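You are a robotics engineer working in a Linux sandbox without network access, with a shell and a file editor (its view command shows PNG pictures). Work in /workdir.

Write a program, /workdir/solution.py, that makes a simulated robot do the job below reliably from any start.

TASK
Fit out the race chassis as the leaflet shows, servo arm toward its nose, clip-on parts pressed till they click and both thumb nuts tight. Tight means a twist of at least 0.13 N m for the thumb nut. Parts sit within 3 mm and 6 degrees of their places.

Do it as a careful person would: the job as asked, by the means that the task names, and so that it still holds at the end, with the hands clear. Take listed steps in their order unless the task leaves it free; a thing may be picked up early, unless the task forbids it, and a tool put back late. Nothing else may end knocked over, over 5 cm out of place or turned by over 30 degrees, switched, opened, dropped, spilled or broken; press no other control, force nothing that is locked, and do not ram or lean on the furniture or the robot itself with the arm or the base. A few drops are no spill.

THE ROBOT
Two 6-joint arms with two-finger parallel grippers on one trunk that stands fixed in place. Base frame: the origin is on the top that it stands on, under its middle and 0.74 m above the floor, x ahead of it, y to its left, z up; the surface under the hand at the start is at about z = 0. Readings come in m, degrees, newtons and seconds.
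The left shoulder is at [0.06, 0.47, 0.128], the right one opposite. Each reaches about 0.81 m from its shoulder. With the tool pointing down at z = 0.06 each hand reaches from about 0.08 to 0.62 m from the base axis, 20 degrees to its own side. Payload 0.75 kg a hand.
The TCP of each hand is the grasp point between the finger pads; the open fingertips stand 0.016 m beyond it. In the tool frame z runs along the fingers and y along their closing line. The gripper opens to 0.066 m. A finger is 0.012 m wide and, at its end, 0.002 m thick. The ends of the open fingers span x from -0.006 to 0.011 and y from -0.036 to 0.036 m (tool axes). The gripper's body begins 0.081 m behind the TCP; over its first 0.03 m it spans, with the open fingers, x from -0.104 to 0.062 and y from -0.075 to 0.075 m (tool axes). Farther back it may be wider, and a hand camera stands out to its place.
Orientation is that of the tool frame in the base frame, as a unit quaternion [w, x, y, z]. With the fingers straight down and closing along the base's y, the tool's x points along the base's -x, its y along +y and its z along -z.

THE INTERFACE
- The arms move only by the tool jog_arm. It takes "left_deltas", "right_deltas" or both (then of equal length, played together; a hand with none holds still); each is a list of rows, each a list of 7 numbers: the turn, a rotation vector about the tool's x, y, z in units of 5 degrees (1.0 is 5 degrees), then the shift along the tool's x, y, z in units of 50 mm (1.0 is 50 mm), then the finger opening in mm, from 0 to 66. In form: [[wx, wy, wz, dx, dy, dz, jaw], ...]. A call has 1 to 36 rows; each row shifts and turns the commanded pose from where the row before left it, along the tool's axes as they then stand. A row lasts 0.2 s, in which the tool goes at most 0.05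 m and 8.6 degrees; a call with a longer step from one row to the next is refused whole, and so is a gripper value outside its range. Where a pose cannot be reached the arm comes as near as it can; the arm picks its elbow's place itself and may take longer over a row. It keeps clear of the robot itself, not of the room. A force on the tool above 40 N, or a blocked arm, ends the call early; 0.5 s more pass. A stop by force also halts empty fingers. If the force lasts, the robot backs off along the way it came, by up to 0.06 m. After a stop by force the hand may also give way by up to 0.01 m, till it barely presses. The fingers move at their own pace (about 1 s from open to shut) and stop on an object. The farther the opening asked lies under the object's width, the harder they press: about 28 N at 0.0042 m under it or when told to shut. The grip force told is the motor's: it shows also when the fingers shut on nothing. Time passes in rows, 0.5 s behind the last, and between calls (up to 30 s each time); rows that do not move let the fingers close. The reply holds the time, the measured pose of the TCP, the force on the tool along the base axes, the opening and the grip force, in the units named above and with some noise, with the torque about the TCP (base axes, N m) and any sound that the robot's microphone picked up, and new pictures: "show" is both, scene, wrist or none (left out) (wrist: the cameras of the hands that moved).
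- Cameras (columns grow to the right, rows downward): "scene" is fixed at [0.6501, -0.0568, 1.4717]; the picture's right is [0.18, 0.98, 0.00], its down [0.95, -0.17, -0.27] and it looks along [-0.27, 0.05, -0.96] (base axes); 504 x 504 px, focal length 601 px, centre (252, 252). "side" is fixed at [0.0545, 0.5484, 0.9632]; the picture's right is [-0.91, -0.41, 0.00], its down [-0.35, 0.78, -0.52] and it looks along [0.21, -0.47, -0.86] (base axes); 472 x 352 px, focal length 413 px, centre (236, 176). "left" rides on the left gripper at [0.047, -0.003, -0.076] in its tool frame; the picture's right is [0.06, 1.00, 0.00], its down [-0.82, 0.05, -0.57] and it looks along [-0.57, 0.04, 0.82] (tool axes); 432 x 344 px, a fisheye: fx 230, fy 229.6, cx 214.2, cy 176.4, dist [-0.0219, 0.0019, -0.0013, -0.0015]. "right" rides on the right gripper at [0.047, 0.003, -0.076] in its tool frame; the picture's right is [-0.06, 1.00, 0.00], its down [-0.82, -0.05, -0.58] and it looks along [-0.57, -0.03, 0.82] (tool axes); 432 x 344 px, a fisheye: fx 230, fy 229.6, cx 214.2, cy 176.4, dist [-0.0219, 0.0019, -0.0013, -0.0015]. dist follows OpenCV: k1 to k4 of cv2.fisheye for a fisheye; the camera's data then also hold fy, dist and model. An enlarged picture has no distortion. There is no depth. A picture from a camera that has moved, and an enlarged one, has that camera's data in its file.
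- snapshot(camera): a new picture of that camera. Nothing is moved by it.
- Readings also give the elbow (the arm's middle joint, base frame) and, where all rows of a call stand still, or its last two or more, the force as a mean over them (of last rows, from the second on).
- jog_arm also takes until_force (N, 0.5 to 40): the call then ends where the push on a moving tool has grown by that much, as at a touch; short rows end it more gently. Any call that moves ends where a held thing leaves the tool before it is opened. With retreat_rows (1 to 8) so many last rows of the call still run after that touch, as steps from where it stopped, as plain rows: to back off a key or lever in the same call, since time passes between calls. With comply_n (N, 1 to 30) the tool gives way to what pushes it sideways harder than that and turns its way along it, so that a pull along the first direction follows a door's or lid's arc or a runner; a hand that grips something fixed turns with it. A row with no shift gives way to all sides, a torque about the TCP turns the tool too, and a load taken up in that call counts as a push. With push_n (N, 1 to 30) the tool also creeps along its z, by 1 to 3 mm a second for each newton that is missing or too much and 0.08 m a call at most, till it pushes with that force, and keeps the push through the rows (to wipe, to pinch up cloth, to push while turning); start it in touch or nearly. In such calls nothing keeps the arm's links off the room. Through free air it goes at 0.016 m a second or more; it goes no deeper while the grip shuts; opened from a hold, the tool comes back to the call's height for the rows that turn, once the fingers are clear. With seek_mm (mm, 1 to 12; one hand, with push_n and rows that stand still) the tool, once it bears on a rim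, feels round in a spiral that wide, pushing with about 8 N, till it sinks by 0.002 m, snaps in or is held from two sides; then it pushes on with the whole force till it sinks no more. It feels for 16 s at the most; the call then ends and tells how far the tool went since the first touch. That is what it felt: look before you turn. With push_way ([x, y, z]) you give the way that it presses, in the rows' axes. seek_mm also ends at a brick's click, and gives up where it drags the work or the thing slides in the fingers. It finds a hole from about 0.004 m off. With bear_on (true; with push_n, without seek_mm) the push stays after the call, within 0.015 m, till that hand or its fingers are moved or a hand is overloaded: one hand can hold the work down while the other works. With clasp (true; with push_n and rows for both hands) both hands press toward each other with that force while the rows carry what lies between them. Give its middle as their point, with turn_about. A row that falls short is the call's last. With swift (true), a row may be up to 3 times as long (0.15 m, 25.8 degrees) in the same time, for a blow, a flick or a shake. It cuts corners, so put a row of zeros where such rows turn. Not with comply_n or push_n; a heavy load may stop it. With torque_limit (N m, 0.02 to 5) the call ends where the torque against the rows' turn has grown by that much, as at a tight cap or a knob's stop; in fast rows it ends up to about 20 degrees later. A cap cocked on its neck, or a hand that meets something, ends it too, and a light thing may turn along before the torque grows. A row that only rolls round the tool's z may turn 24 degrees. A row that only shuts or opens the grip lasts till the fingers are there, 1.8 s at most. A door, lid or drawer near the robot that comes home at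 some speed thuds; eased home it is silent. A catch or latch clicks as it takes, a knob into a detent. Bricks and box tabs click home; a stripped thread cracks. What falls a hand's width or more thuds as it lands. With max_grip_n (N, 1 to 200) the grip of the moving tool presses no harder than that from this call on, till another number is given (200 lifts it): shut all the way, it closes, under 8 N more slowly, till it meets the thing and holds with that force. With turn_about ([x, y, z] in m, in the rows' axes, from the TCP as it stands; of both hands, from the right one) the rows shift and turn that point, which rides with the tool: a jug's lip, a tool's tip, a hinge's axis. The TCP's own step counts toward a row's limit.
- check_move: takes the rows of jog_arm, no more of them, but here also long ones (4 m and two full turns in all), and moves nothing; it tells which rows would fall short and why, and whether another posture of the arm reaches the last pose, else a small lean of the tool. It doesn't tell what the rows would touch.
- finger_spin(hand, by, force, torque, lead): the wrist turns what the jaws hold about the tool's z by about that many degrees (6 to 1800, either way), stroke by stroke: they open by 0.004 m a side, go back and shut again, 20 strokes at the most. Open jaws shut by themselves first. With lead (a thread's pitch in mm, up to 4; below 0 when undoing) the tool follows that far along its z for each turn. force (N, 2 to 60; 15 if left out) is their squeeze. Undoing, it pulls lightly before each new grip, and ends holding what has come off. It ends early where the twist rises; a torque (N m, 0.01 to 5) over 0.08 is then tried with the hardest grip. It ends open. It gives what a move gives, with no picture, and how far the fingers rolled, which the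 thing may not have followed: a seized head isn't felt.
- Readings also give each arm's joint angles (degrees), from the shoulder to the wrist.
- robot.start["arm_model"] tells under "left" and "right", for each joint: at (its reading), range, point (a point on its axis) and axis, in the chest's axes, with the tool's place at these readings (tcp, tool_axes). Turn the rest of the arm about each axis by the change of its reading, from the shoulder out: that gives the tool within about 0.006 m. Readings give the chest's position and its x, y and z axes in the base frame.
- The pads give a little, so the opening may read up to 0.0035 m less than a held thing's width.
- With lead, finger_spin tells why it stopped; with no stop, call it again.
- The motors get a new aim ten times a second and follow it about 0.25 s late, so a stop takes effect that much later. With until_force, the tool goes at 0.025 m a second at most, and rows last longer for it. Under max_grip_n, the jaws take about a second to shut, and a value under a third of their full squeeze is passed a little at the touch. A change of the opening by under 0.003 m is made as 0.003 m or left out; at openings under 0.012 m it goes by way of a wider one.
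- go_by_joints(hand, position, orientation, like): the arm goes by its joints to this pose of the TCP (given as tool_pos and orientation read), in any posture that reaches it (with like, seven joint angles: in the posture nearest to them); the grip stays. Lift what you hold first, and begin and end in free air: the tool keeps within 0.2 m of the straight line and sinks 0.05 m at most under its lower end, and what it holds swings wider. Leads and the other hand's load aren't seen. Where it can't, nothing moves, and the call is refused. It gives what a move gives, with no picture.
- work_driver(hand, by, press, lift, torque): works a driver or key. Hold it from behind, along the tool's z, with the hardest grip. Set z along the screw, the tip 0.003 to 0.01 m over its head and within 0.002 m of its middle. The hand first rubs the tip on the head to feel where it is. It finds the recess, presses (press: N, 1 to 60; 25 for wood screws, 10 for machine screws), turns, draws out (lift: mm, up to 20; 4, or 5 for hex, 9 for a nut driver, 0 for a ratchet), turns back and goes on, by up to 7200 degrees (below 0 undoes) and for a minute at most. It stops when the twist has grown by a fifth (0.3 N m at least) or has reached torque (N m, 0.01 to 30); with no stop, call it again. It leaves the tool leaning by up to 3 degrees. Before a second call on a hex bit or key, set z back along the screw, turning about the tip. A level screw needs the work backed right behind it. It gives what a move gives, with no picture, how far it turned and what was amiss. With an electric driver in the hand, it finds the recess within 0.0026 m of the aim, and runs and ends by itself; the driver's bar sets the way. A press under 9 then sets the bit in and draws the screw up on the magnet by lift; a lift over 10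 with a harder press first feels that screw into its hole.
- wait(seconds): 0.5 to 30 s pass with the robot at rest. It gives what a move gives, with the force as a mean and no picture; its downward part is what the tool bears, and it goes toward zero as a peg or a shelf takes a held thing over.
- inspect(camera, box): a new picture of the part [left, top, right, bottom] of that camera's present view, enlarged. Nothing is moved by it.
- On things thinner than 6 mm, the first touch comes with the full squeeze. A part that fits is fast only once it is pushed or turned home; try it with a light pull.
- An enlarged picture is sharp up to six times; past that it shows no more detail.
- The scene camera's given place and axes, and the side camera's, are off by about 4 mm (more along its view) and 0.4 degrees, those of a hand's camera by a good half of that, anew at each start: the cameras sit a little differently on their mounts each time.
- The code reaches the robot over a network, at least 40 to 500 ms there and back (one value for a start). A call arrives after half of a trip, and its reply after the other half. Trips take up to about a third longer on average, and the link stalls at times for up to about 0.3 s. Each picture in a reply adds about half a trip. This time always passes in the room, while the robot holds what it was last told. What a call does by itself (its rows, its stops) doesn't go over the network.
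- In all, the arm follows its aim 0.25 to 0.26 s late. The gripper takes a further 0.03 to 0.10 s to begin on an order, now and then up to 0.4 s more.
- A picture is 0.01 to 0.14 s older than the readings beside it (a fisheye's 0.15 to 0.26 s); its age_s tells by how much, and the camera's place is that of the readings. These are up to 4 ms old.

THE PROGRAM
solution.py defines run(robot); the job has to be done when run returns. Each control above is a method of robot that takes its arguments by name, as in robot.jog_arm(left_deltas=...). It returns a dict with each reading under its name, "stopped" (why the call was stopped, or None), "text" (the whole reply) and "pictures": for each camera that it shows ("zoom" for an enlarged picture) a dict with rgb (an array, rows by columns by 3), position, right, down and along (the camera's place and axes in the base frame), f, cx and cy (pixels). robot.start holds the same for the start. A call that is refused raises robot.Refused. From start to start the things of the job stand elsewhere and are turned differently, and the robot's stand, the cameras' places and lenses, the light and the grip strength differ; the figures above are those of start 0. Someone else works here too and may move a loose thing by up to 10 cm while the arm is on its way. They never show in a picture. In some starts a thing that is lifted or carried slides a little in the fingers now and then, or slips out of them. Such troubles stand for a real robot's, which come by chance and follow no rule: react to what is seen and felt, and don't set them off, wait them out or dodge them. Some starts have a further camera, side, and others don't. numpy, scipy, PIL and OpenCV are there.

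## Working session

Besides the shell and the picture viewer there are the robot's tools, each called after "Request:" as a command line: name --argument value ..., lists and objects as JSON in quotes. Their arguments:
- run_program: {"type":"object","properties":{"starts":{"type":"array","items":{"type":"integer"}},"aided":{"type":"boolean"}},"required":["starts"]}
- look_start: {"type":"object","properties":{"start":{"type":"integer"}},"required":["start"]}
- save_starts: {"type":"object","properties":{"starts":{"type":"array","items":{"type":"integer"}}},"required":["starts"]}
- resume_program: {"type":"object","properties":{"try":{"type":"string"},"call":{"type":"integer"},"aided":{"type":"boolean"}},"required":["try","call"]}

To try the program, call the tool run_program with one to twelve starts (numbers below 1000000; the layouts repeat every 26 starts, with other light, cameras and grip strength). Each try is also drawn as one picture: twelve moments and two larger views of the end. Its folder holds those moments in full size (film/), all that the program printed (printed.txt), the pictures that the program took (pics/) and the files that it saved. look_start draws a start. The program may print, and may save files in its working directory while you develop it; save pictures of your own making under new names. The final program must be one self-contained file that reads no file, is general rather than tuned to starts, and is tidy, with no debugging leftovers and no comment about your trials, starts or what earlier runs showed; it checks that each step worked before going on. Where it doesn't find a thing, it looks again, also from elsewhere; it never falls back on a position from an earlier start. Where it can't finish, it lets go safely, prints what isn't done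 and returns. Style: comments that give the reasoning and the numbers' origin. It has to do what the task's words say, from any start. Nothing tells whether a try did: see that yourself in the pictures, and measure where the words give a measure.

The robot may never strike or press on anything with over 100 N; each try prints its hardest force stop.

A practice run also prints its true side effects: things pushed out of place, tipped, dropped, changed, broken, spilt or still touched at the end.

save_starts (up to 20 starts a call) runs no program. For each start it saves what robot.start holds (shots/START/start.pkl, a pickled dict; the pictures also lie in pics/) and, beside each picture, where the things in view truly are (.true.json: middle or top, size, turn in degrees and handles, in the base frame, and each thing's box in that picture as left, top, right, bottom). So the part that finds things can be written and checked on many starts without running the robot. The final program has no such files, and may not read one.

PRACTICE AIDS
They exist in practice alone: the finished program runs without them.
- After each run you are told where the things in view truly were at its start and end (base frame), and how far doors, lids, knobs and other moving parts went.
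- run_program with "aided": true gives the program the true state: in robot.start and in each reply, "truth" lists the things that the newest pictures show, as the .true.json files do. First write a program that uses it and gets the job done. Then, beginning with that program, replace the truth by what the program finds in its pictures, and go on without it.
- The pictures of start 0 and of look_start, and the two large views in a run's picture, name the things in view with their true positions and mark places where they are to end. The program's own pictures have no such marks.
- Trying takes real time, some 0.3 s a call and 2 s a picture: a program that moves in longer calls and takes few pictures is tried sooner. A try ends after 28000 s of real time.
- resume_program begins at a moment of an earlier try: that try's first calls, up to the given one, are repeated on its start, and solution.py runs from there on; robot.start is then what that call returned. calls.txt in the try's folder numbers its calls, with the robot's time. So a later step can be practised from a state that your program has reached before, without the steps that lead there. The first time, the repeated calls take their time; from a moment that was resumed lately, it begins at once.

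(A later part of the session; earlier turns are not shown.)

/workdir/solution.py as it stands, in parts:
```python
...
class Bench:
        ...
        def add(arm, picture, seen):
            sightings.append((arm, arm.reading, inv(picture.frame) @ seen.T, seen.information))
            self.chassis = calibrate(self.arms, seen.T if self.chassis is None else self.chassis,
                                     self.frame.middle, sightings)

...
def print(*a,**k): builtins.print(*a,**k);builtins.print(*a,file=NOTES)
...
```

```bash
cd /workdir; ls runs | tail -4; cat x11.py; grep -n "told" src/*.py; python -c "import ast;ast.parse(open('solution.py').read());print('ok')"; grep -c "def flip" solution.py
```

```text
050_start97
051_start93
052_start18
053_start18
def flip(J,part):
    for goal in ('side','over'):
        failed=[]
        for attempt in range(4):
            try:
                if part.T is None: J.look_for(part)
                route=J.route_of(part)
                over=lambda spot:[route.station(h@turn(X*180),spot) for h in HEADINGS]
                for look in range(3):
                    ground=clearance(apply(part.T,part.shape.corners),[(TABLE,pose())]+J.boards)
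                    source=Station(part,part.T,J.obstacles(part,ground if abs(ground)<4 else 0))
                    overs=[s for spot in route.spots for s in over(spot)]
                    targets=overs+[route.station(h@turn(X*d),spot,1) for h in HEADINGS for spot in route.spots for d in (160,200)] if goal=='over' else [s for spot in route.spots for a in route.low(part.sides) for s in route.stages(a,spot,overs,25)] or [route.station(h@a,spot) for spot in route.spots for a in route.low(part.sides) for h in HEADINGS]
                    move=best_move(J.arms,source,targets,COLLISION,sum(3.0*(np.linalg.norm(part.grasps[:,:3,:3]-part.grasps[k,:3,:3],axis=(1,2))<0.5) for k in failed))
                    if move.arm is None: print('FLIP no way',part.name,goal);return False
                    if move.arm in part.seen_by: break
                    s=part.seen_by
                    if not J.identify(move.arm,apply(part.T,part.shape.middle),[part],12): raise Trouble('gone')
                    part.seen_by|=s
                failed.append(move.grasp);J.pick(part,move);J.set_down(J.carry(route,move.target));break
            except J.troubles as t:
                print('FLIP',part.name,t);J.recover(part)
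    return part.T is not None
FLIP=['receiver','fan','cover','servo arm','heat sink','battery','nut','clamp']
def run(robot):
    R=Rec(robot);J=Job(R);J.R=R;t0=time.process_time()
    fit_part=J.fit_part
    def new(part):
        if part.name in FLIP and part is not J.parts[11] and flip(J,part):
            J.note('FLIPPED',part.name);part.last_seen=apply(part.T,part.shape.middle);part.T=None;part.dropped=True
        fit_part(part)
    J.fit_part=new
    try: J.do()
    finally: R.save()
    print('cpu',round(time.process_time()-t0),'calls',len(R.log))
src/b_shapes.py:154:        # A crease next to a face that is seen edge-on (7 degrees) can't be told from the outline,
src/d_vision.py:149:Fit = collections.namedtuple('Fit', 'T information support count told')
src/e_spotting.py:131:    scores = [weight_of(f) + 6 * f.told for f in fits]
src/f_arm.py:38:        self.told_mount = self.mount.copy()
src/f_arm.py:91:        # The joints are told to 0.1 degree only; the tool's pose gives the next digit.
src/g_calibration.py:21:                     np.ravel([(arm.offsets, gap(arm.mount, arm.told_mount)) for arm in arms])]
src/j_bench.py:336:            # The chassis shows how far off the camera's told place is.
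ok
1
```

Request:
run_program --starts '[18]'

```text
start 18: the program ran to its end; ended at 4698 s after 1761 calls; force stops 0; side effects: none; picture: runs/054_start18/film.png
truly, at the start (base frame, m): steering servo middle [0.209, 0.362, 0.028], turned 81.0 degrees; radio receiver middle [0.209, 0.317, 0.014], turned -86.0 degrees; speed controller middle [0.336, 0.262, 0.017], turned -178.0 degrees; brushless motor middle [0.188, -0.375, 0.024], turned -90.0 degrees; race battery middle [0.202, -0.31, 0.019], turned -101.0 degrees; battery brace middle [0.449, -0.36, 0.014], turned 83.0 degrees; buggy wing middle [0.365, -0.292, 0.02], turned -90.0 degrees; servo arm middle [0.285, 0.266, 0.013], turned -151.0 degrees; receiver cover middle [0.288, 0.378, 0.016], turned 101.0 degrees; cooling fan middle [0.359, 0.371, 0.012], turned -161.0 degrees; heat sink middle [0.261, -0.422, 0.019], turned -123.0 degrees; thumb nut middle [0.461, 0.235, 0.013], turned 97.0 degrees; thumb nut middle [0.436, 0.32, 0.013], turned -119.0 degrees; wing clamp middle [0.22, 0.265, 0.013], turned 52.0 degrees; race chassis middle [0.325, -0.015, 0.052], turned -90.0 degrees; set-up jig middle [0.325, -0.004, 0.007], turned -90.0 degrees
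truly, at the end (base frame, m): steering servo middle [0.324, 0.099, 0.05], turned -90.0 degrees; radio receiver middle [0.295, 0.055, 0.036], turned -90.0 degrees; speed controller middle [0.353, 0.055, 0.039], turned 90.0 degrees; brushless motor middle [0.318, -0.076, 0.046], turned -90.0 degrees; race battery middle [0.325, -0.014, 0.041], turned -90.0 degrees; battery brace middle [0.325, -0.014, 0.06], turned -90.0 degrees; buggy wing middle [0.324, -0.202, 0.101], turned -90.0 degrees; servo arm middle [0.334, 0.107, 0.074], turned -90.0 degrees; receiver cover middle [0.296, 0.055, 0.039], turned 90.0 degrees; cooling fan middle [0.353, 0.055, 0.053], turned 180.0 degrees; heat sink middle [0.324, -0.076, 0.055], turned -90.0 degrees; thumb nut middle [0.264, -0.013, 0.063], turned -154.0 degrees; thumb nut middle [0.384, -0.014, 0.063], turned -36.0 degrees; wing clamp middle [0.324, -0.19, 0.097], turned -90.0 degrees; sensor plug middle [0.234, 0.485, 0.006], turned 90.0 degrees; sensor plug middle [0.234, 0.527, 0.006], turned 90.0 degrees
FLIP no way receiver side
FLIP no way cover over
FLIP servo arm it isn't seen between the fingers
FLIP no way servo arm over
heat sink: out of reach; trying again
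nut: out of reach; trying again
FLIP no way clamp side
The chassis is fitted out.
cpu 1032 calls 1762
```

```bash
cd /workdir; grep -E "FLIP|identify|way|plan|trying|sits|SLID" runs/054_start18/notes.txt | sed -n '29,400p' | cut -c1-150
```

```text
[142] plan speed controller left seat 0.3 pad [ 0.  0. 12.] w 40 ground 0.01 tilts 0.33 0.39
[177] sits 0.5 -0.91 0.64
FLIP no way receiver side
[181] plan receiver left seat 0.68 pad [ 0.   0.  11.5] w 24 ground -1.15 tilts 0.14 0.34
[214] sits 1.09 -0.17 1.58
[218] plan servo left seat 0.4 pad [ 0.  0. 27.] w 20 ground -1.27 tilts 0.68 0.27
[250] sits 1.01 -2.06 0.79
[282] identify ['fan'] fan 0.82 [149.81 201.01  13.5 ] 89.68
[282]    way 0.82 False 89.69 110.14
[291] identify ['fan'] fan 0.77 [149.35 200.96  13.71] 89.89
[291]    way 0.77 False 89.89 109.93
[314] in hand 0.79 [ 0.06  8.07 -0.06 -2.08  0.04  9.61] SLID 28.8
[319] FLIPPED fan
[336] identify ['fan'] fan 0.79 [141.32  91.35   3.79] 0.5
[336]    way 0.88 False 179.5 -0.72
[336] plan fan right stage 90 20.72 pad [0.  0.  2.5] w 30 ground -1.81 tilts 40.06 50.0
[345] identify ['fan'] fan 0.74 [141.39  91.01   3.99] 0.47
[345]    way 0.83 False 179.54 0.5
[345] plan fan right stage 90 19.5 pad [0.  0.  2.5] w 30 ground -1.63 tilts 39.6 50.0
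[374] plan fan left stage 20 8.15 pad [0. 0. 8.] w 30 ground 0.0 tilts 35.0 35.0
[383] identify ['fan'] fan 0.77 [147.7  199.42  13.54] 89.92
[383]    way 0.77 False 89.92 110.36
[383] plan fan left stage 20 8.14 pad [0. 0. 8.] w 30 ground -1.52 tilts 34.92 35.0
[401] in hand 0.78 [-0.02  5.46 -0.    0.77 -0.02  1.58] SLID 28.8
[406] plan fan left seat 0.43 pad [0.  0.  9.5] w 30 ground 0.0 tilts 0.0 0.21
[414] identify ['fan'] fan 0.84 [127.22   1.73   3.64] 0.49
[414]    way 0.84 False 0.49 -0.71
[414] plan fan left seat 0.43 pad [0.  0.  9.5] w 30 ground -1.98 tilts 0.49 0.21
[448] sits 0.79 0.31 0.42
FLIP no way cover over
[474] plan cover left seat 0.09 pad [ 0.  0. 11.] w 37.7 ground 0.0 tilts 5.0 5.15
[481] identify ['cover'] cover 0.77 [131.67 -97.91   9.81] 1.23
[481]    way 0.77 False 1.24 179.18
[481] plan cover left seat 0.09 pad [ 0.  0. 11.] w 37.7 ground -1.14 tilts 4.27 5.15
[499] in hand 0.72 [-0.07 -0.13 -0.04 -0.11 -0.06  0.29] SLID 37.2
[518] sits 0.63 -1.18 0.16
[532] in hand 0.56 [ 0.79 11.33 -0.13 -4.72 -0.27  8.02] SLID 14.8
[537] in hand 0.34 [ -0.15 -17.14  -0.06   3.57   0.57  -3.91] SLID 14.8
[541] in hand 0.36 [-12.35  14.56  -9.62 -10.13  -2.07 -14.62] SLID 14.8
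[545] in hand 0.27 [-12.89  -4.76  -8.97  11.29  -2.13   8.66] SLID 14.8
FLIP servo arm it isn't seen between the fingers
[560] identify ['servo arm'] servo arm 0.07 [158.23 -99.68  23.04] 136.2
[569] identify ['servo arm'] servo arm 0.31 [298.04  47.67  67.98] 60.52
[577] identify ['servo arm'] servo arm 0.37 [311.65  62.13  71.49] 89.87
[586] identify ['servo arm'] servo arm 0.12 [160.29 -99.99  40.59] 143.23
[594] identify ['servo arm'] servo arm 0.08 [144.21 -76.67  39.86] 135.2
[605] identify ['servo arm'] servo arm 0.76 [135.02  91.79   4.93] 179.26
[605]    way 0.76 False 179.18 -1.24
[638] identify ['servo arm'] servo arm 0.79 [125.81  13.47   4.5 ] 90.23
[638]    way 0.79 False 90.22 120.1
FLIP no way servo arm over
[642] plan servo arm left stage 90 17.76 pad [0.   0.   6.55] w 13.1 ground -1.77 tilts 2.15 2.15
[663] plan servo arm left stage 20 11.75 pad [-1.8  7.6  9. ] w 31.5 ground 0.0 tilts 30.23 40.57
[671] identify ['servo arm'] servo arm 0.79 [133.73  99.76   4.07] 89.65
[671]    way 0.79 False 89.63 -56.38
[671] plan servo arm left stage 20 11.09 pad [-1.8  7.6  9. ] w 31.5 ground -2.33 tilts 29.63 40.57
[685] in hand 0.86 [-0.82  3.6   0.35  1.5   0.01 -0.84] SLID 30.8
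[694] plan servo arm left seat 0.14 pad [0.  0.  6.5] w 16.0 ground 0.0 tilts 0.0 0.29
[702] identify ['servo arm'] servo arm 0.81 [132.25 102.95   4.71] 1.13
[702]    way 0.81 False 1.12 -63.68
[702] plan servo arm left seat 0.17 pad [0.  0.  6.5] w 16.0 ground -2.13 tilts 1.12 0.29
[735] sits 0.75 -0.65 0.53
[739] plan motor right seat 1.65 pad [ 0.   0.  17.5] w 36 ground -2.85 tilts 4.05 4.79
[772] sits 0.1 -1.98 0.42
[802] identify ['heat sink'] heat sink 0.7 [147.7  198.47  20.44] 90.1
[802]    way 0.7 False 90.1 -23.1
[822] FLIPPED heat sink
[839] identify ['heat sink'] heat sink 0.59 [142.78 199.15  13.97] 179.62
[839]    way 0.59 False 179.62 -0.15
[839] plan heat sink left stage 90 29.02 pad [ 0.  0. 19.] w 44 ground -2.2 tilts 35.33 55.0
heat sink: out of reach; trying again
[858] identify ['heat sink'] heat sink 0.59 [142.76 199.36  13.81] 179.62
[858]    way 0.58 False 179.63 -0.09
[858] plan heat sink left stage 130 31.41 pad [ 0.  0. 19.] w 44 ground -2.36 tilts 25.29 25.0
[881] plan heat sink right stage 90 22.89 pad [ 0.  0. 19.] w 44 ground 0.0 tilts 20.0 20.0
[890] identify ['heat sink'] heat sink 0.64 [ 127.22 -113.83   13.93] 179.4
[890]    way 0.65 False 179.37 0.52
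[890] plan heat sink right stage 90 17.78 pad [ 0.  0. 19.] w 44 ground -2.32 tilts 40.03 50.0
[909] plan heat sink left stage 20 8.13 pad [ 0.  0. 19.] w 44 ground 0.0 tilts 35.0 35.0
[918] identify ['heat sink'] heat sink 0.73 [134.08  98.8   12.2 ] 90.2
[918]    way 0.73 False 90.2 90.85
[918] plan heat sink left stage 20 8.15 pad [ 0.  0. 19.] w 44 ground -1.98 tilts 35.2 35.0
[943] plan heat sink right seat 0.41 pad [ 0.  0. 25.] w 44 ground 0.0 tilts 0.0 0.38
[952] identify ['heat sink'] heat sink 0.86 [140.34   1.12  14.41] 0.45
[952]    way 0.86 False 0.44 179.6
[952] plan heat sink right seat 0.41 pad [ 0.  0. 25.] w 44 ground -1.74 tilts 0.44 0.38
[986] sits 0.33 -0.32 0.24
[1017] identify ['battery'] battery 0.87 [133.32  98.38  45.07] 90.06
[1024]    way 0.87 True 90.07 -68.54
[1047] FLIPPED battery
[1064] identify ['battery'] battery 0.84 [132.11  98.08   9.91] 179.64
[1073]    way 0.84 True 179.4 0.36
[1073] plan battery left stage 90 19.28 pad [ 0.  0. 16.] w 47.0 ground -3.12 tilts 45.47 45.0
[1099] plan battery left stage 20 9.62 pad [ 0.  0. 16.] w 47.0 ground 0.0 tilts 35.0 35.0
[1107] identify ['battery'] battery 0.87 [133.8  99.   45.2] 90.05
[1114]    way 0.86 True 90.1 -69.63
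[1114] plan battery left stage 20 9.63 pad [ 0.  0. 16.] w 47.0 ground -2.78 tilts 35.1 35.0
[1125] in hand 0.85 [-0.08  3.68 -0.33  2.11 -0.12  2.49] SLID 46.4
[1135] plan battery right seat 1.9 pad [ 0.   0.  21.5] w 47.0 ground 0.0 tilts 0.0 0.29
[1144] identify ['battery'] battery 0.85 [121.8   -1.79   9.67] 1.05
[1144]    way 0.85 False 1.05 -91.86
[1144] plan battery right seat 1.9 pad [ 0.   0.  21.5] w 47.0 ground -3.36 tilts 1.05 0.29
[1177] sits 0.42 -1.4 1.35
[1182] plan brace right seat 0.0 pad [0.  0.  9.5] w 13.5 ground 1.54 tilts 0.57 0.51
[1214] sits 0.44 -0.29 4.21
[1247] identify ['nut'] nut 0.7 [ 145.34 -201.48    8.68] 89.9
[1247]    way 0.58 False 89.92 -117.53
[1260] in hand 0.61 [-6.54  0.91  3.81 -0.9  -0.18  0.59] SLID 17.8
[1269] FLIPPED nut
[1285] identify ['nut'] nut 0.55 [ 145.15 -198.78    3.78] 0.77
[1285]    way 0.58 False 179.29 1.02
[1285] plan nut right stage 90 21.1 pad [0.  0.  4.5] w 18.6 ground -1.01 tilts 34.77 55.0
nut: out of reach; trying again
[1305] identify ['nut'] nut 0.54 [ 145.3  -198.67    3.34] 0.71
[1305]    way 0.57 False 179.25 0.87
[1305] plan nut right stage 90 20.53 pad [0.  0.  4.5] w 18.6 ground -1.48 tilts 49.43 40.0
[1328] plan nut left stage 20 8.05 pad [0. 0. 7.] w 18.6 ground 0.0 tilts 35.0 35.0
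[1338] identify ['nut'] nut 0.62 [ 134.75 -101.53    8.45] 89.86
[1338]    way 0.62 False 89.86 112.29
[1338] plan nut left stage 20 8.38 pad [0. 0. 7.] w 18.6 ground -0.99 tilts 34.94 35.0
[1364] plan nut left seat 0.0 pad [0. 0. 7.] w 18.6 ground 0.0 tilts 0.0 0.34
[1372] identify ['nut'] nut 0.53 [134.91  97.06   5.21] 0.95
[1372]    way 0.53 False 0.95 22.28
[1372] plan nut left seat 0.0 pad [0. 0. 7.] w 18.6 ground -1.42 tilts 0.95 0.34
[1510] plan nut left seat 1.21 pad [0. 0. 9.] w 18.6 ground 0.56 tilts 14.31 15.22
[1658] plan wing right seat 0.0 pad [  0.  -39.3  18. ] w 2.6 ground 2.03 tilts 0.28 0.17
[1690] sits 0.32 0.6 0.91
FLIP no way clamp side
[1694] plan clamp left stage 0 4.2 pad [0. 0. 7.] w 52 ground -1.4 tilts 0.17 0.0
[1718] plan clamp right seat 0.2 pad [0. 0. 7.] w 52 ground 0.0 tilts 5.0 4.94
[1727] identify ['clamp'] clamp 0.87 [123.02  -0.58   4.96] 0.48
[1727]    way 0.87 False 0.48 89.8
[1727] plan clamp right seat 0.2 pad [0. 0. 7.] w 52 ground -2.15 tilts 5.48 4.94
[1759] sits 0.25 0.07 1.07
```

```bash
cd /workdir; cp -r src /tmp/src_ctx11b; cat build.py; cat src/a_geometry.py src/g_calibration.py; sed -n 1,76p src/e_spotting.py; python build.py; awk 'length>110 {print FILENAME":"FNR": "length}' solution.py | wc -l; python -m pyflakes solution.py 2>&1 | head
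```

```text
"""build.py [extras..] -> solution.py ; without extras the DEBUG lines are stripped (the final program)."""
import sys,glob
def build(extra=None):
    s='\n\n\n'.join(open(f).read().strip('\n') for f in sorted(glob.glob('/workdir/src/*.py')))+'\n'
    if not extra: s=''.join(l for l in s.splitlines(True) if '# DEBUG' not in l).replace('\n\n\n    #','\n\n    #')
    for f in extra or []: s+='\n\n'+open(f).read()
    open('/workdir/solution.py','w').write(s)
if __name__=='__main__': build(sys.argv[1:])
import collections
import contextlib
import functools
import itertools
import math
import re

import cv2
import numpy as np
from scipy.spatial.transform import Rotation

# ----------------------------------------------------------------------------
# Poses: 4 x 4 matrices. Lengths are in mm and angles in degrees throughout.
# ----------------------------------------------------------------------------

X, Y, Z = np.eye(3)


def unit(v):
    v = np.asarray(v, float)
    return v / np.maximum(np.linalg.norm(v, axis=-1, keepdims=True), 1e-12)


def pose(rotation=None, place=(0, 0, 0)):
    T = np.eye(4)
    if rotation is not None:
        T[:3, :3] = rotation
    T[:3, 3] = place
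    return T


def shift(x=0.0, y=0.0, z=0.0):
    return pose(place=(x, y, z))


def turn(vector):
    """The pose that turns about this vector by its length."""
    return pose(cv2.Rodrigues(np.radians(np.asarray(vector, float)))[0])


def turn_of(T):
    return Rotation.from_matrix(T[:3, :3]).as_rotvec(degrees=True)


def inv(T):
    return pose(T[:3, :3].T, -T[:3, :3].T @ T[:3, 3])


def apply(T, points):
    return np.asarray(points, float) @ T[:3, :3].T + T[:3, 3]


def nudge(T, step, about):
    """T, turned by step[:3] about a point and shifted by step[3:], both in outer axes."""
    return shift(*(about + step[3:])) @ turn(step[:3]) @ shift(*-about) @ T


def gap(T, T0, point=(0, 0, 0)):
    """The step that takes T0 to T, about a point that is given in their own frame."""
    return np.r_[turn_of(T @ inv(T0)), apply(T, point) - apply(T0, point)]


def angle(a, b):
    return math.degrees(math.acos(np.clip(unit(a) @ unit(b), -1, 1)))


def wrap(degrees, period=360):
    return (degrees + period / 2) % period - period / 2


def length(v):
    return float(np.linalg.norm(v))


# ----------------------------------------------------------------------------
# Calibration: the chassis serves as the target for both hand cameras.
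# ----------------------------------------------------------------------------

CHASSIS_HEIGHT = 28.0
# Heading, slant, distance, and how far to the arm's own side: they move every joint widely.
CALIBRATION_VIEWS = [(-45, 35, 290, 0), (-100, 30, 290, 0), (0, 30, 290, 20), (40, 25, 280, 70),
                     (-60, 50, 330, 0), (-150, 25, 280, 60), (-60, 15, 270, 80), (-20, 35, 380, 50)]


def calibrate(arms, chassis, middle, sightings):
    """Fits the arms' joint offsets, their cameras' mounts and the chassis' pose to all sightings.

    A sighting: (arm, joint readings, the chassis in the camera's frame, the fit's information).
    """
    for _ in range(4):
        # Priors: the task's figures for joints and cameras; the chassis lies level on its jig.
        doubt = np.r_[0.15, 0.15, 99, 999, 999, 0.5,
                      np.tile([1, 1, 1, 2, 2, 4] + [0.3] * 3 + [2.5] * 3, 2)]
        away = np.r_[np.degrees(np.cross(Z, chassis[:3, 2])), 0, 0, chassis[2, 3] - CHASSIS_HEIGHT,
                     np.ravel([(arm.offsets, gap(arm.mount, arm.told_mount)) for arm in arms])]
        normal, pull = np.diag(doubt ** -2), -away / doubt ** 2
        for arm, reading, seen, information in sightings:
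            q = reading + arm.offsets
            tool = arm.place(q)
            point, axes = apply(arm.mount @ seen, middle), tool[:3, :3]
            by_joints = arm.rates(q, point)
            lever = np.cross(np.eye(3), point - arm.mount[:3, 3]).T * math.radians(1)
            by_mount = np.block([[axes, 0 * axes], [axes @ lever, axes]])
            J = np.zeros((6, 30))
            first = 6 + 12 * arms.index(arm)
            J[:, :6], J[:, first:first + 12] = -np.eye(6), np.c_[by_joints, by_mount]
            scatter = (np.linalg.inv(information + 1e-3 * np.eye(6)) + 0.04 ** 2 * by_joints @ by_joints.T
                       + np.diag(np.square([0.1] * 3 + [0.25] * 3)))
            error, weight = gap(tool @ arm.mount @ seen, chassis, middle), np.linalg.inv(scatter)
            # A sighting that disagrees with the rest counts for less.
            weight /= 1 + math.sqrt(error @ weight @ error / 6) / 3
            normal += J.T @ weight @ J
            pull -= J.T @ weight @ error
        step = np.linalg.solve(normal, pull)
        chassis = nudge(chassis, step[:6], apply(chassis, middle))
        for arm, (offsets, mount) in zip(arms, step[6:].reshape(2, 2, 6)):
            arm.offsets = arm.offsets + offsets
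            arm.mount = nudge(arm.mount, mount, arm.mount[:3, 3])
    return chassis
# ----------------------------------------------------------------------------
# Spotting parts by their colours
# ----------------------------------------------------------------------------

# Middle hue, its range either way, and least saturation; the boards' wood has hue 30 to 45.
HUES = {'red': (0, 13, 0.5), 'yellow': (55, 10, 0.6), 'green': (140, 35, 0.36),
        'blue': (222, 20, 0.4), 'purple': (278, 28, 0.3)}


def colour_masks(picture, grain):
    """Where the picture (grain mm a pixel) shows each of the kit's colours."""
    def disk(mm):
        return cv2.getStructuringElement(cv2.MORPH_ELLIPSE, (2 * round(mm / grain / 2) + 1,) * 2)

    smooth = cv2.GaussianBlur(picture.rgb.astype(np.float32), (0, 0), 0.8)
    hue, saturation, value = cv2.split(cv2.cvtColor(smooth, cv2.COLOR_RGB2HSV))
    # Grain gives very dark pixels any hue, so a colour also needs 14 grey levels of chroma.
    masks = {name: (np.abs(wrap(hue - middle)) < reach) & (saturation > least) & (saturation * value > 14)
             for name, (middle, reach, least) in HUES.items()}
    masks = {name: cv2.morphologyEx(np.uint8(mask), cv2.MORPH_CLOSE, disk(4)) for name, mask in masks.items()}
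    # What is grey or black stands out by its edges from the ground, which is smooth and wide.
    rough = np.hypot(*picture.slopes(1.2)).max(2) > 16 + 0.06 * value
    rough = cv2.morphologyEx(np.uint8(rough), cv2.MORPH_CLOSE, disk(3))
    count, labels, stats, _ = cv2.connectedComponentsWithStats(1 - rough, connectivity=4)
    bright = np.bincount(labels.ravel(), value.ravel(), count) / np.maximum(stats[:, 4], 1) > 0.5 * np.median(value)
    ground = (stats[:, 4] * grain ** 2 > 500) & bright & (np.arange(count) > 0)
    coloured = cv2.dilate(sum(masks[name] for name in ('red', 'yellow', 'green', 'blue')), disk(4))
    masks['grey'] = np.uint8(~ground[labels] & (coloured == 0))
    return {name: cv2.morphologyEx(mask, cv2.MORPH_OPEN, disk({'grey': 13, 'yellow': 7}.get(name, 2.5)))
            for name, mask in masks.items()}


class Spot:
    """A patch of one colour: its middle, and the area (mm2) within its outline."""

    def __init__(self, colour, place, area, whole, picture):
        self.colour, self.place, self.area, self.whole, self.picture = colour, place, area, whole, picture


def spots_in(picture, hidden, height):
    """The coloured patches in a picture; hidden marks the pixels that don't count."""
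    grain = length(picture.on_level(np.divide(picture.size, 2), height) - picture.frame[:3, 3]) / picture.f
    clear = cv2.erode(np.uint8(~hidden), np.ones((5, 5)), borderValue=0)
    spots = []
    for colour, mask in colour_masks(picture, grain).items():
        for outline in cv2.findContours(mask * ~hidden, cv2.RETR_EXTERNAL, cv2.CHAIN_APPROX_NONE)[0]:
            x, y = outline[:, 0].T
            hull = picture.on_level(cv2.convexHull(outline)[:, 0], height)
            moments = cv2.moments(hull[:, :2].astype(np.float32))
            if moments['m00'] > 60:
                place = np.array([moments['m10'], moments['m01'], height * moments['m00']]) / moments['m00']
                spots.append(Spot(colour, place, moments['m00'], clear[y, x].all(), picture))
    return spots


def silhouette(picture, things, grow=0):
    """The pixels that these things cover; each is a shape with its pose."""
    mask = np.zeros(picture.size[::-1], np.uint8)
    for shape, T in things:
        for solid in shape.solids:
            corners = apply(T, solid.corners + solid.rounding * np.sign(solid.corners - solid.corners.mean(0)))
            if apply(inv(picture.frame), corners)[:, 2].max() > 10:
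                cv2.fillConvexPoly(mask, cv2.convexHull(picture.project(corners).round().astype(np.int32)), 1)
    return cv2.dilate(mask, np.ones((2 * grow + 1,) * 2)) > 0


def colour_share(part, T, picture, hiding):
    """The share of a part's outline that is filled with its colour; of the grey ones, with black."""
    inside = silhouette(picture, [(part.shape, T)]) & ~silhouette(picture, hiding, 4)
    if part.colour == 'grey':
        value = picture.rgb.max(2)
        filled = value < 0.6 * np.percentile(value, 70)
    else:
        filled = colour_masks(picture, length(T[:3, 3] - picture.frame[:3, 3]) / picture.f)[part.colour]
    return filled[inside].sum() / max(inside.sum(), 1)

21
python3.13: No module named pyflakes
```

```bash
cd /workdir; for f in src/*.py; do awk -v f=$f 'length>110 && !/# DEBUG/ {print f":"FNR": "$0}' $f; done; python - <<'E'
import ast,re
s=open('/workdir/solution.py').read();t=ast.parse(s)
defs=set()
for n in ast.walk(t):
    if isinstance(n,(ast.FunctionDef,ast.ClassDef)): defs.add(n.name)
    if isinstance(n,ast.Attribute) and isinstance(n.ctx,ast.Store): defs.add(n.attr)
    if isinstance(n,ast.Name) and isinstance(n.ctx,ast.Store): defs.add(n.id)
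    if isinstance(n,ast.arg): defs.add(n.arg)
loads={n.attr for n in ast.walk(t) if isinstance(n,ast.Attribute) and isinstance(n.ctx,ast.Load)}|{n.id for n in ast.walk(t) if isinstance(n,ast.Name) and isinstance(n.ctx,ast.Load)}
print('unused',sorted(defs-loads))
for f in ast.walk(t):
    if isinstance(f,ast.FunctionDef):
        st={n.id for n in ast.walk(f) if isinstance(n,ast.Name) and isinstance(n.ctx,ast.Store)}|{a.arg for a in f.args.args}
        ld={n.id for n in ast.walk(f) if isinstance(n,ast.Name) and isinstance(n.ctx,ast.Load)}
        if st-ld-{'_','self'}: print(f.name,st-ld-{'_','self'})
E
```

```text
src/d_vision.py:160:     drift_doubt = [(0.5 if len(pictures) > 1 else 1e-3) * p.f / length(apply(T, shape.middle) - p.frame[:3, 3])
src/d_vision.py:211:             at = picture.project(middle + shifts) + (pixel - picture.project(middle))[:, None] * grown[:, None]
src/e_spotting.py:25:     bright = np.bincount(labels.ravel(), value.ravel(), count) / np.maximum(stats[:, 4], 1) > 0.5 * np.median(value)
src/e_spotting.py:61:             corners = apply(T, solid.corners + solid.rounding * np.sign(solid.corners - solid.corners.mean(0)))
src/e_spotting.py:143:     shifts = grid(steps(reach, 1.6 * coarse), steps(reach, 1.6 * coarse), steps(12, 3) if aloft else (0, 3, 6))
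src/f_arm.py:96:         self.width, self.squeeze = 1000 * reply[self.name + '_gripper_width'], reply[self.name + '_grip_force']
src/h_parts.py:110:     by_ribs = [hold for x in (44.5, -44.5, 75.5, -75.5) for hold in grips([90], 3, [19], (x, -22), abs(x) / 12)]
src/h_parts.py:112:                  grips(range(0, 180, 15), 18.6, [7, 9]) + by_faces(13) + from_below(range(0, 180, 15), 18.6, 4.5),
src/h_parts.py:119:              grips([0], 34, [11.5]) + grips([90], 24, [11.5]) + from_below([0], 34, 6) + from_below([90], 24, 6)),
src/i_planning.py:173:             return station.onward + lean + (station.judge(load.arm, tool, load.width)[0] if lean < np.inf else 0)
src/j_bench.py:106:         for off, more in sorted(grid(steps(160, 20), steps(30, 10)), key=lambda c: abs(c[0]) + 2.5 * abs(c[1])):
src/j_bench.py:119:         return [arm.zoom(point, size) for heading in headings if self.face(arm, point, distance, slant, heading)]
src/j_bench.py:156:                 points = [self.chassis[:3, 3] + (-inward / 3, (y + inward) * own, 10) for inward in range(0, 161, 20)]
src/j_bench.py:177:                     for _, T in search(board, poses, grid(steps(90, 3), steps(90, 3), [0]), [plan], 2.5, keep=2):
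src/j_bench.py:178:                         fits.append((fit(board, T, [picture], 10, (0.5, 0.5, 5, 9, 9, 1), [fingers_of(arm)]), board))
src/j_bench.py:196:             for _, T in search(self.frame, poses, grid(steps(14, 1), steps(14, 1), [0]), [picture], 0.9, others):
src/j_bench.py:212:             spots += spots_in(picture, silhouette(picture, [(self.frame, self.chassis), fingers_of(arm)], 4), 15)
src/k_job.py:88:         dislikes = sum(3.0 * (np.linalg.norm(part.grasps[:, :3, :3] - part.grasps[k, :3, :3], axis=(1, 2)) < 0.5)
src/k_job.py:166:             room = apply(tool, hand_points(arm.jaw))[:, 2].min() - apply(part.T, part.shape.corners)[:, 2].min()
src/k_job.py:347:                                 (2, 2, 2, 1.5, 1.5, 1.2), others) for spin in part.spins), key=lambda f: f.support)
src/k_job.py:455:             self.doubts.append(f'the {part.name} ' + ('gave no click' if silent else 'clicked, but looks askew'))
unused ['_', 'run']
```

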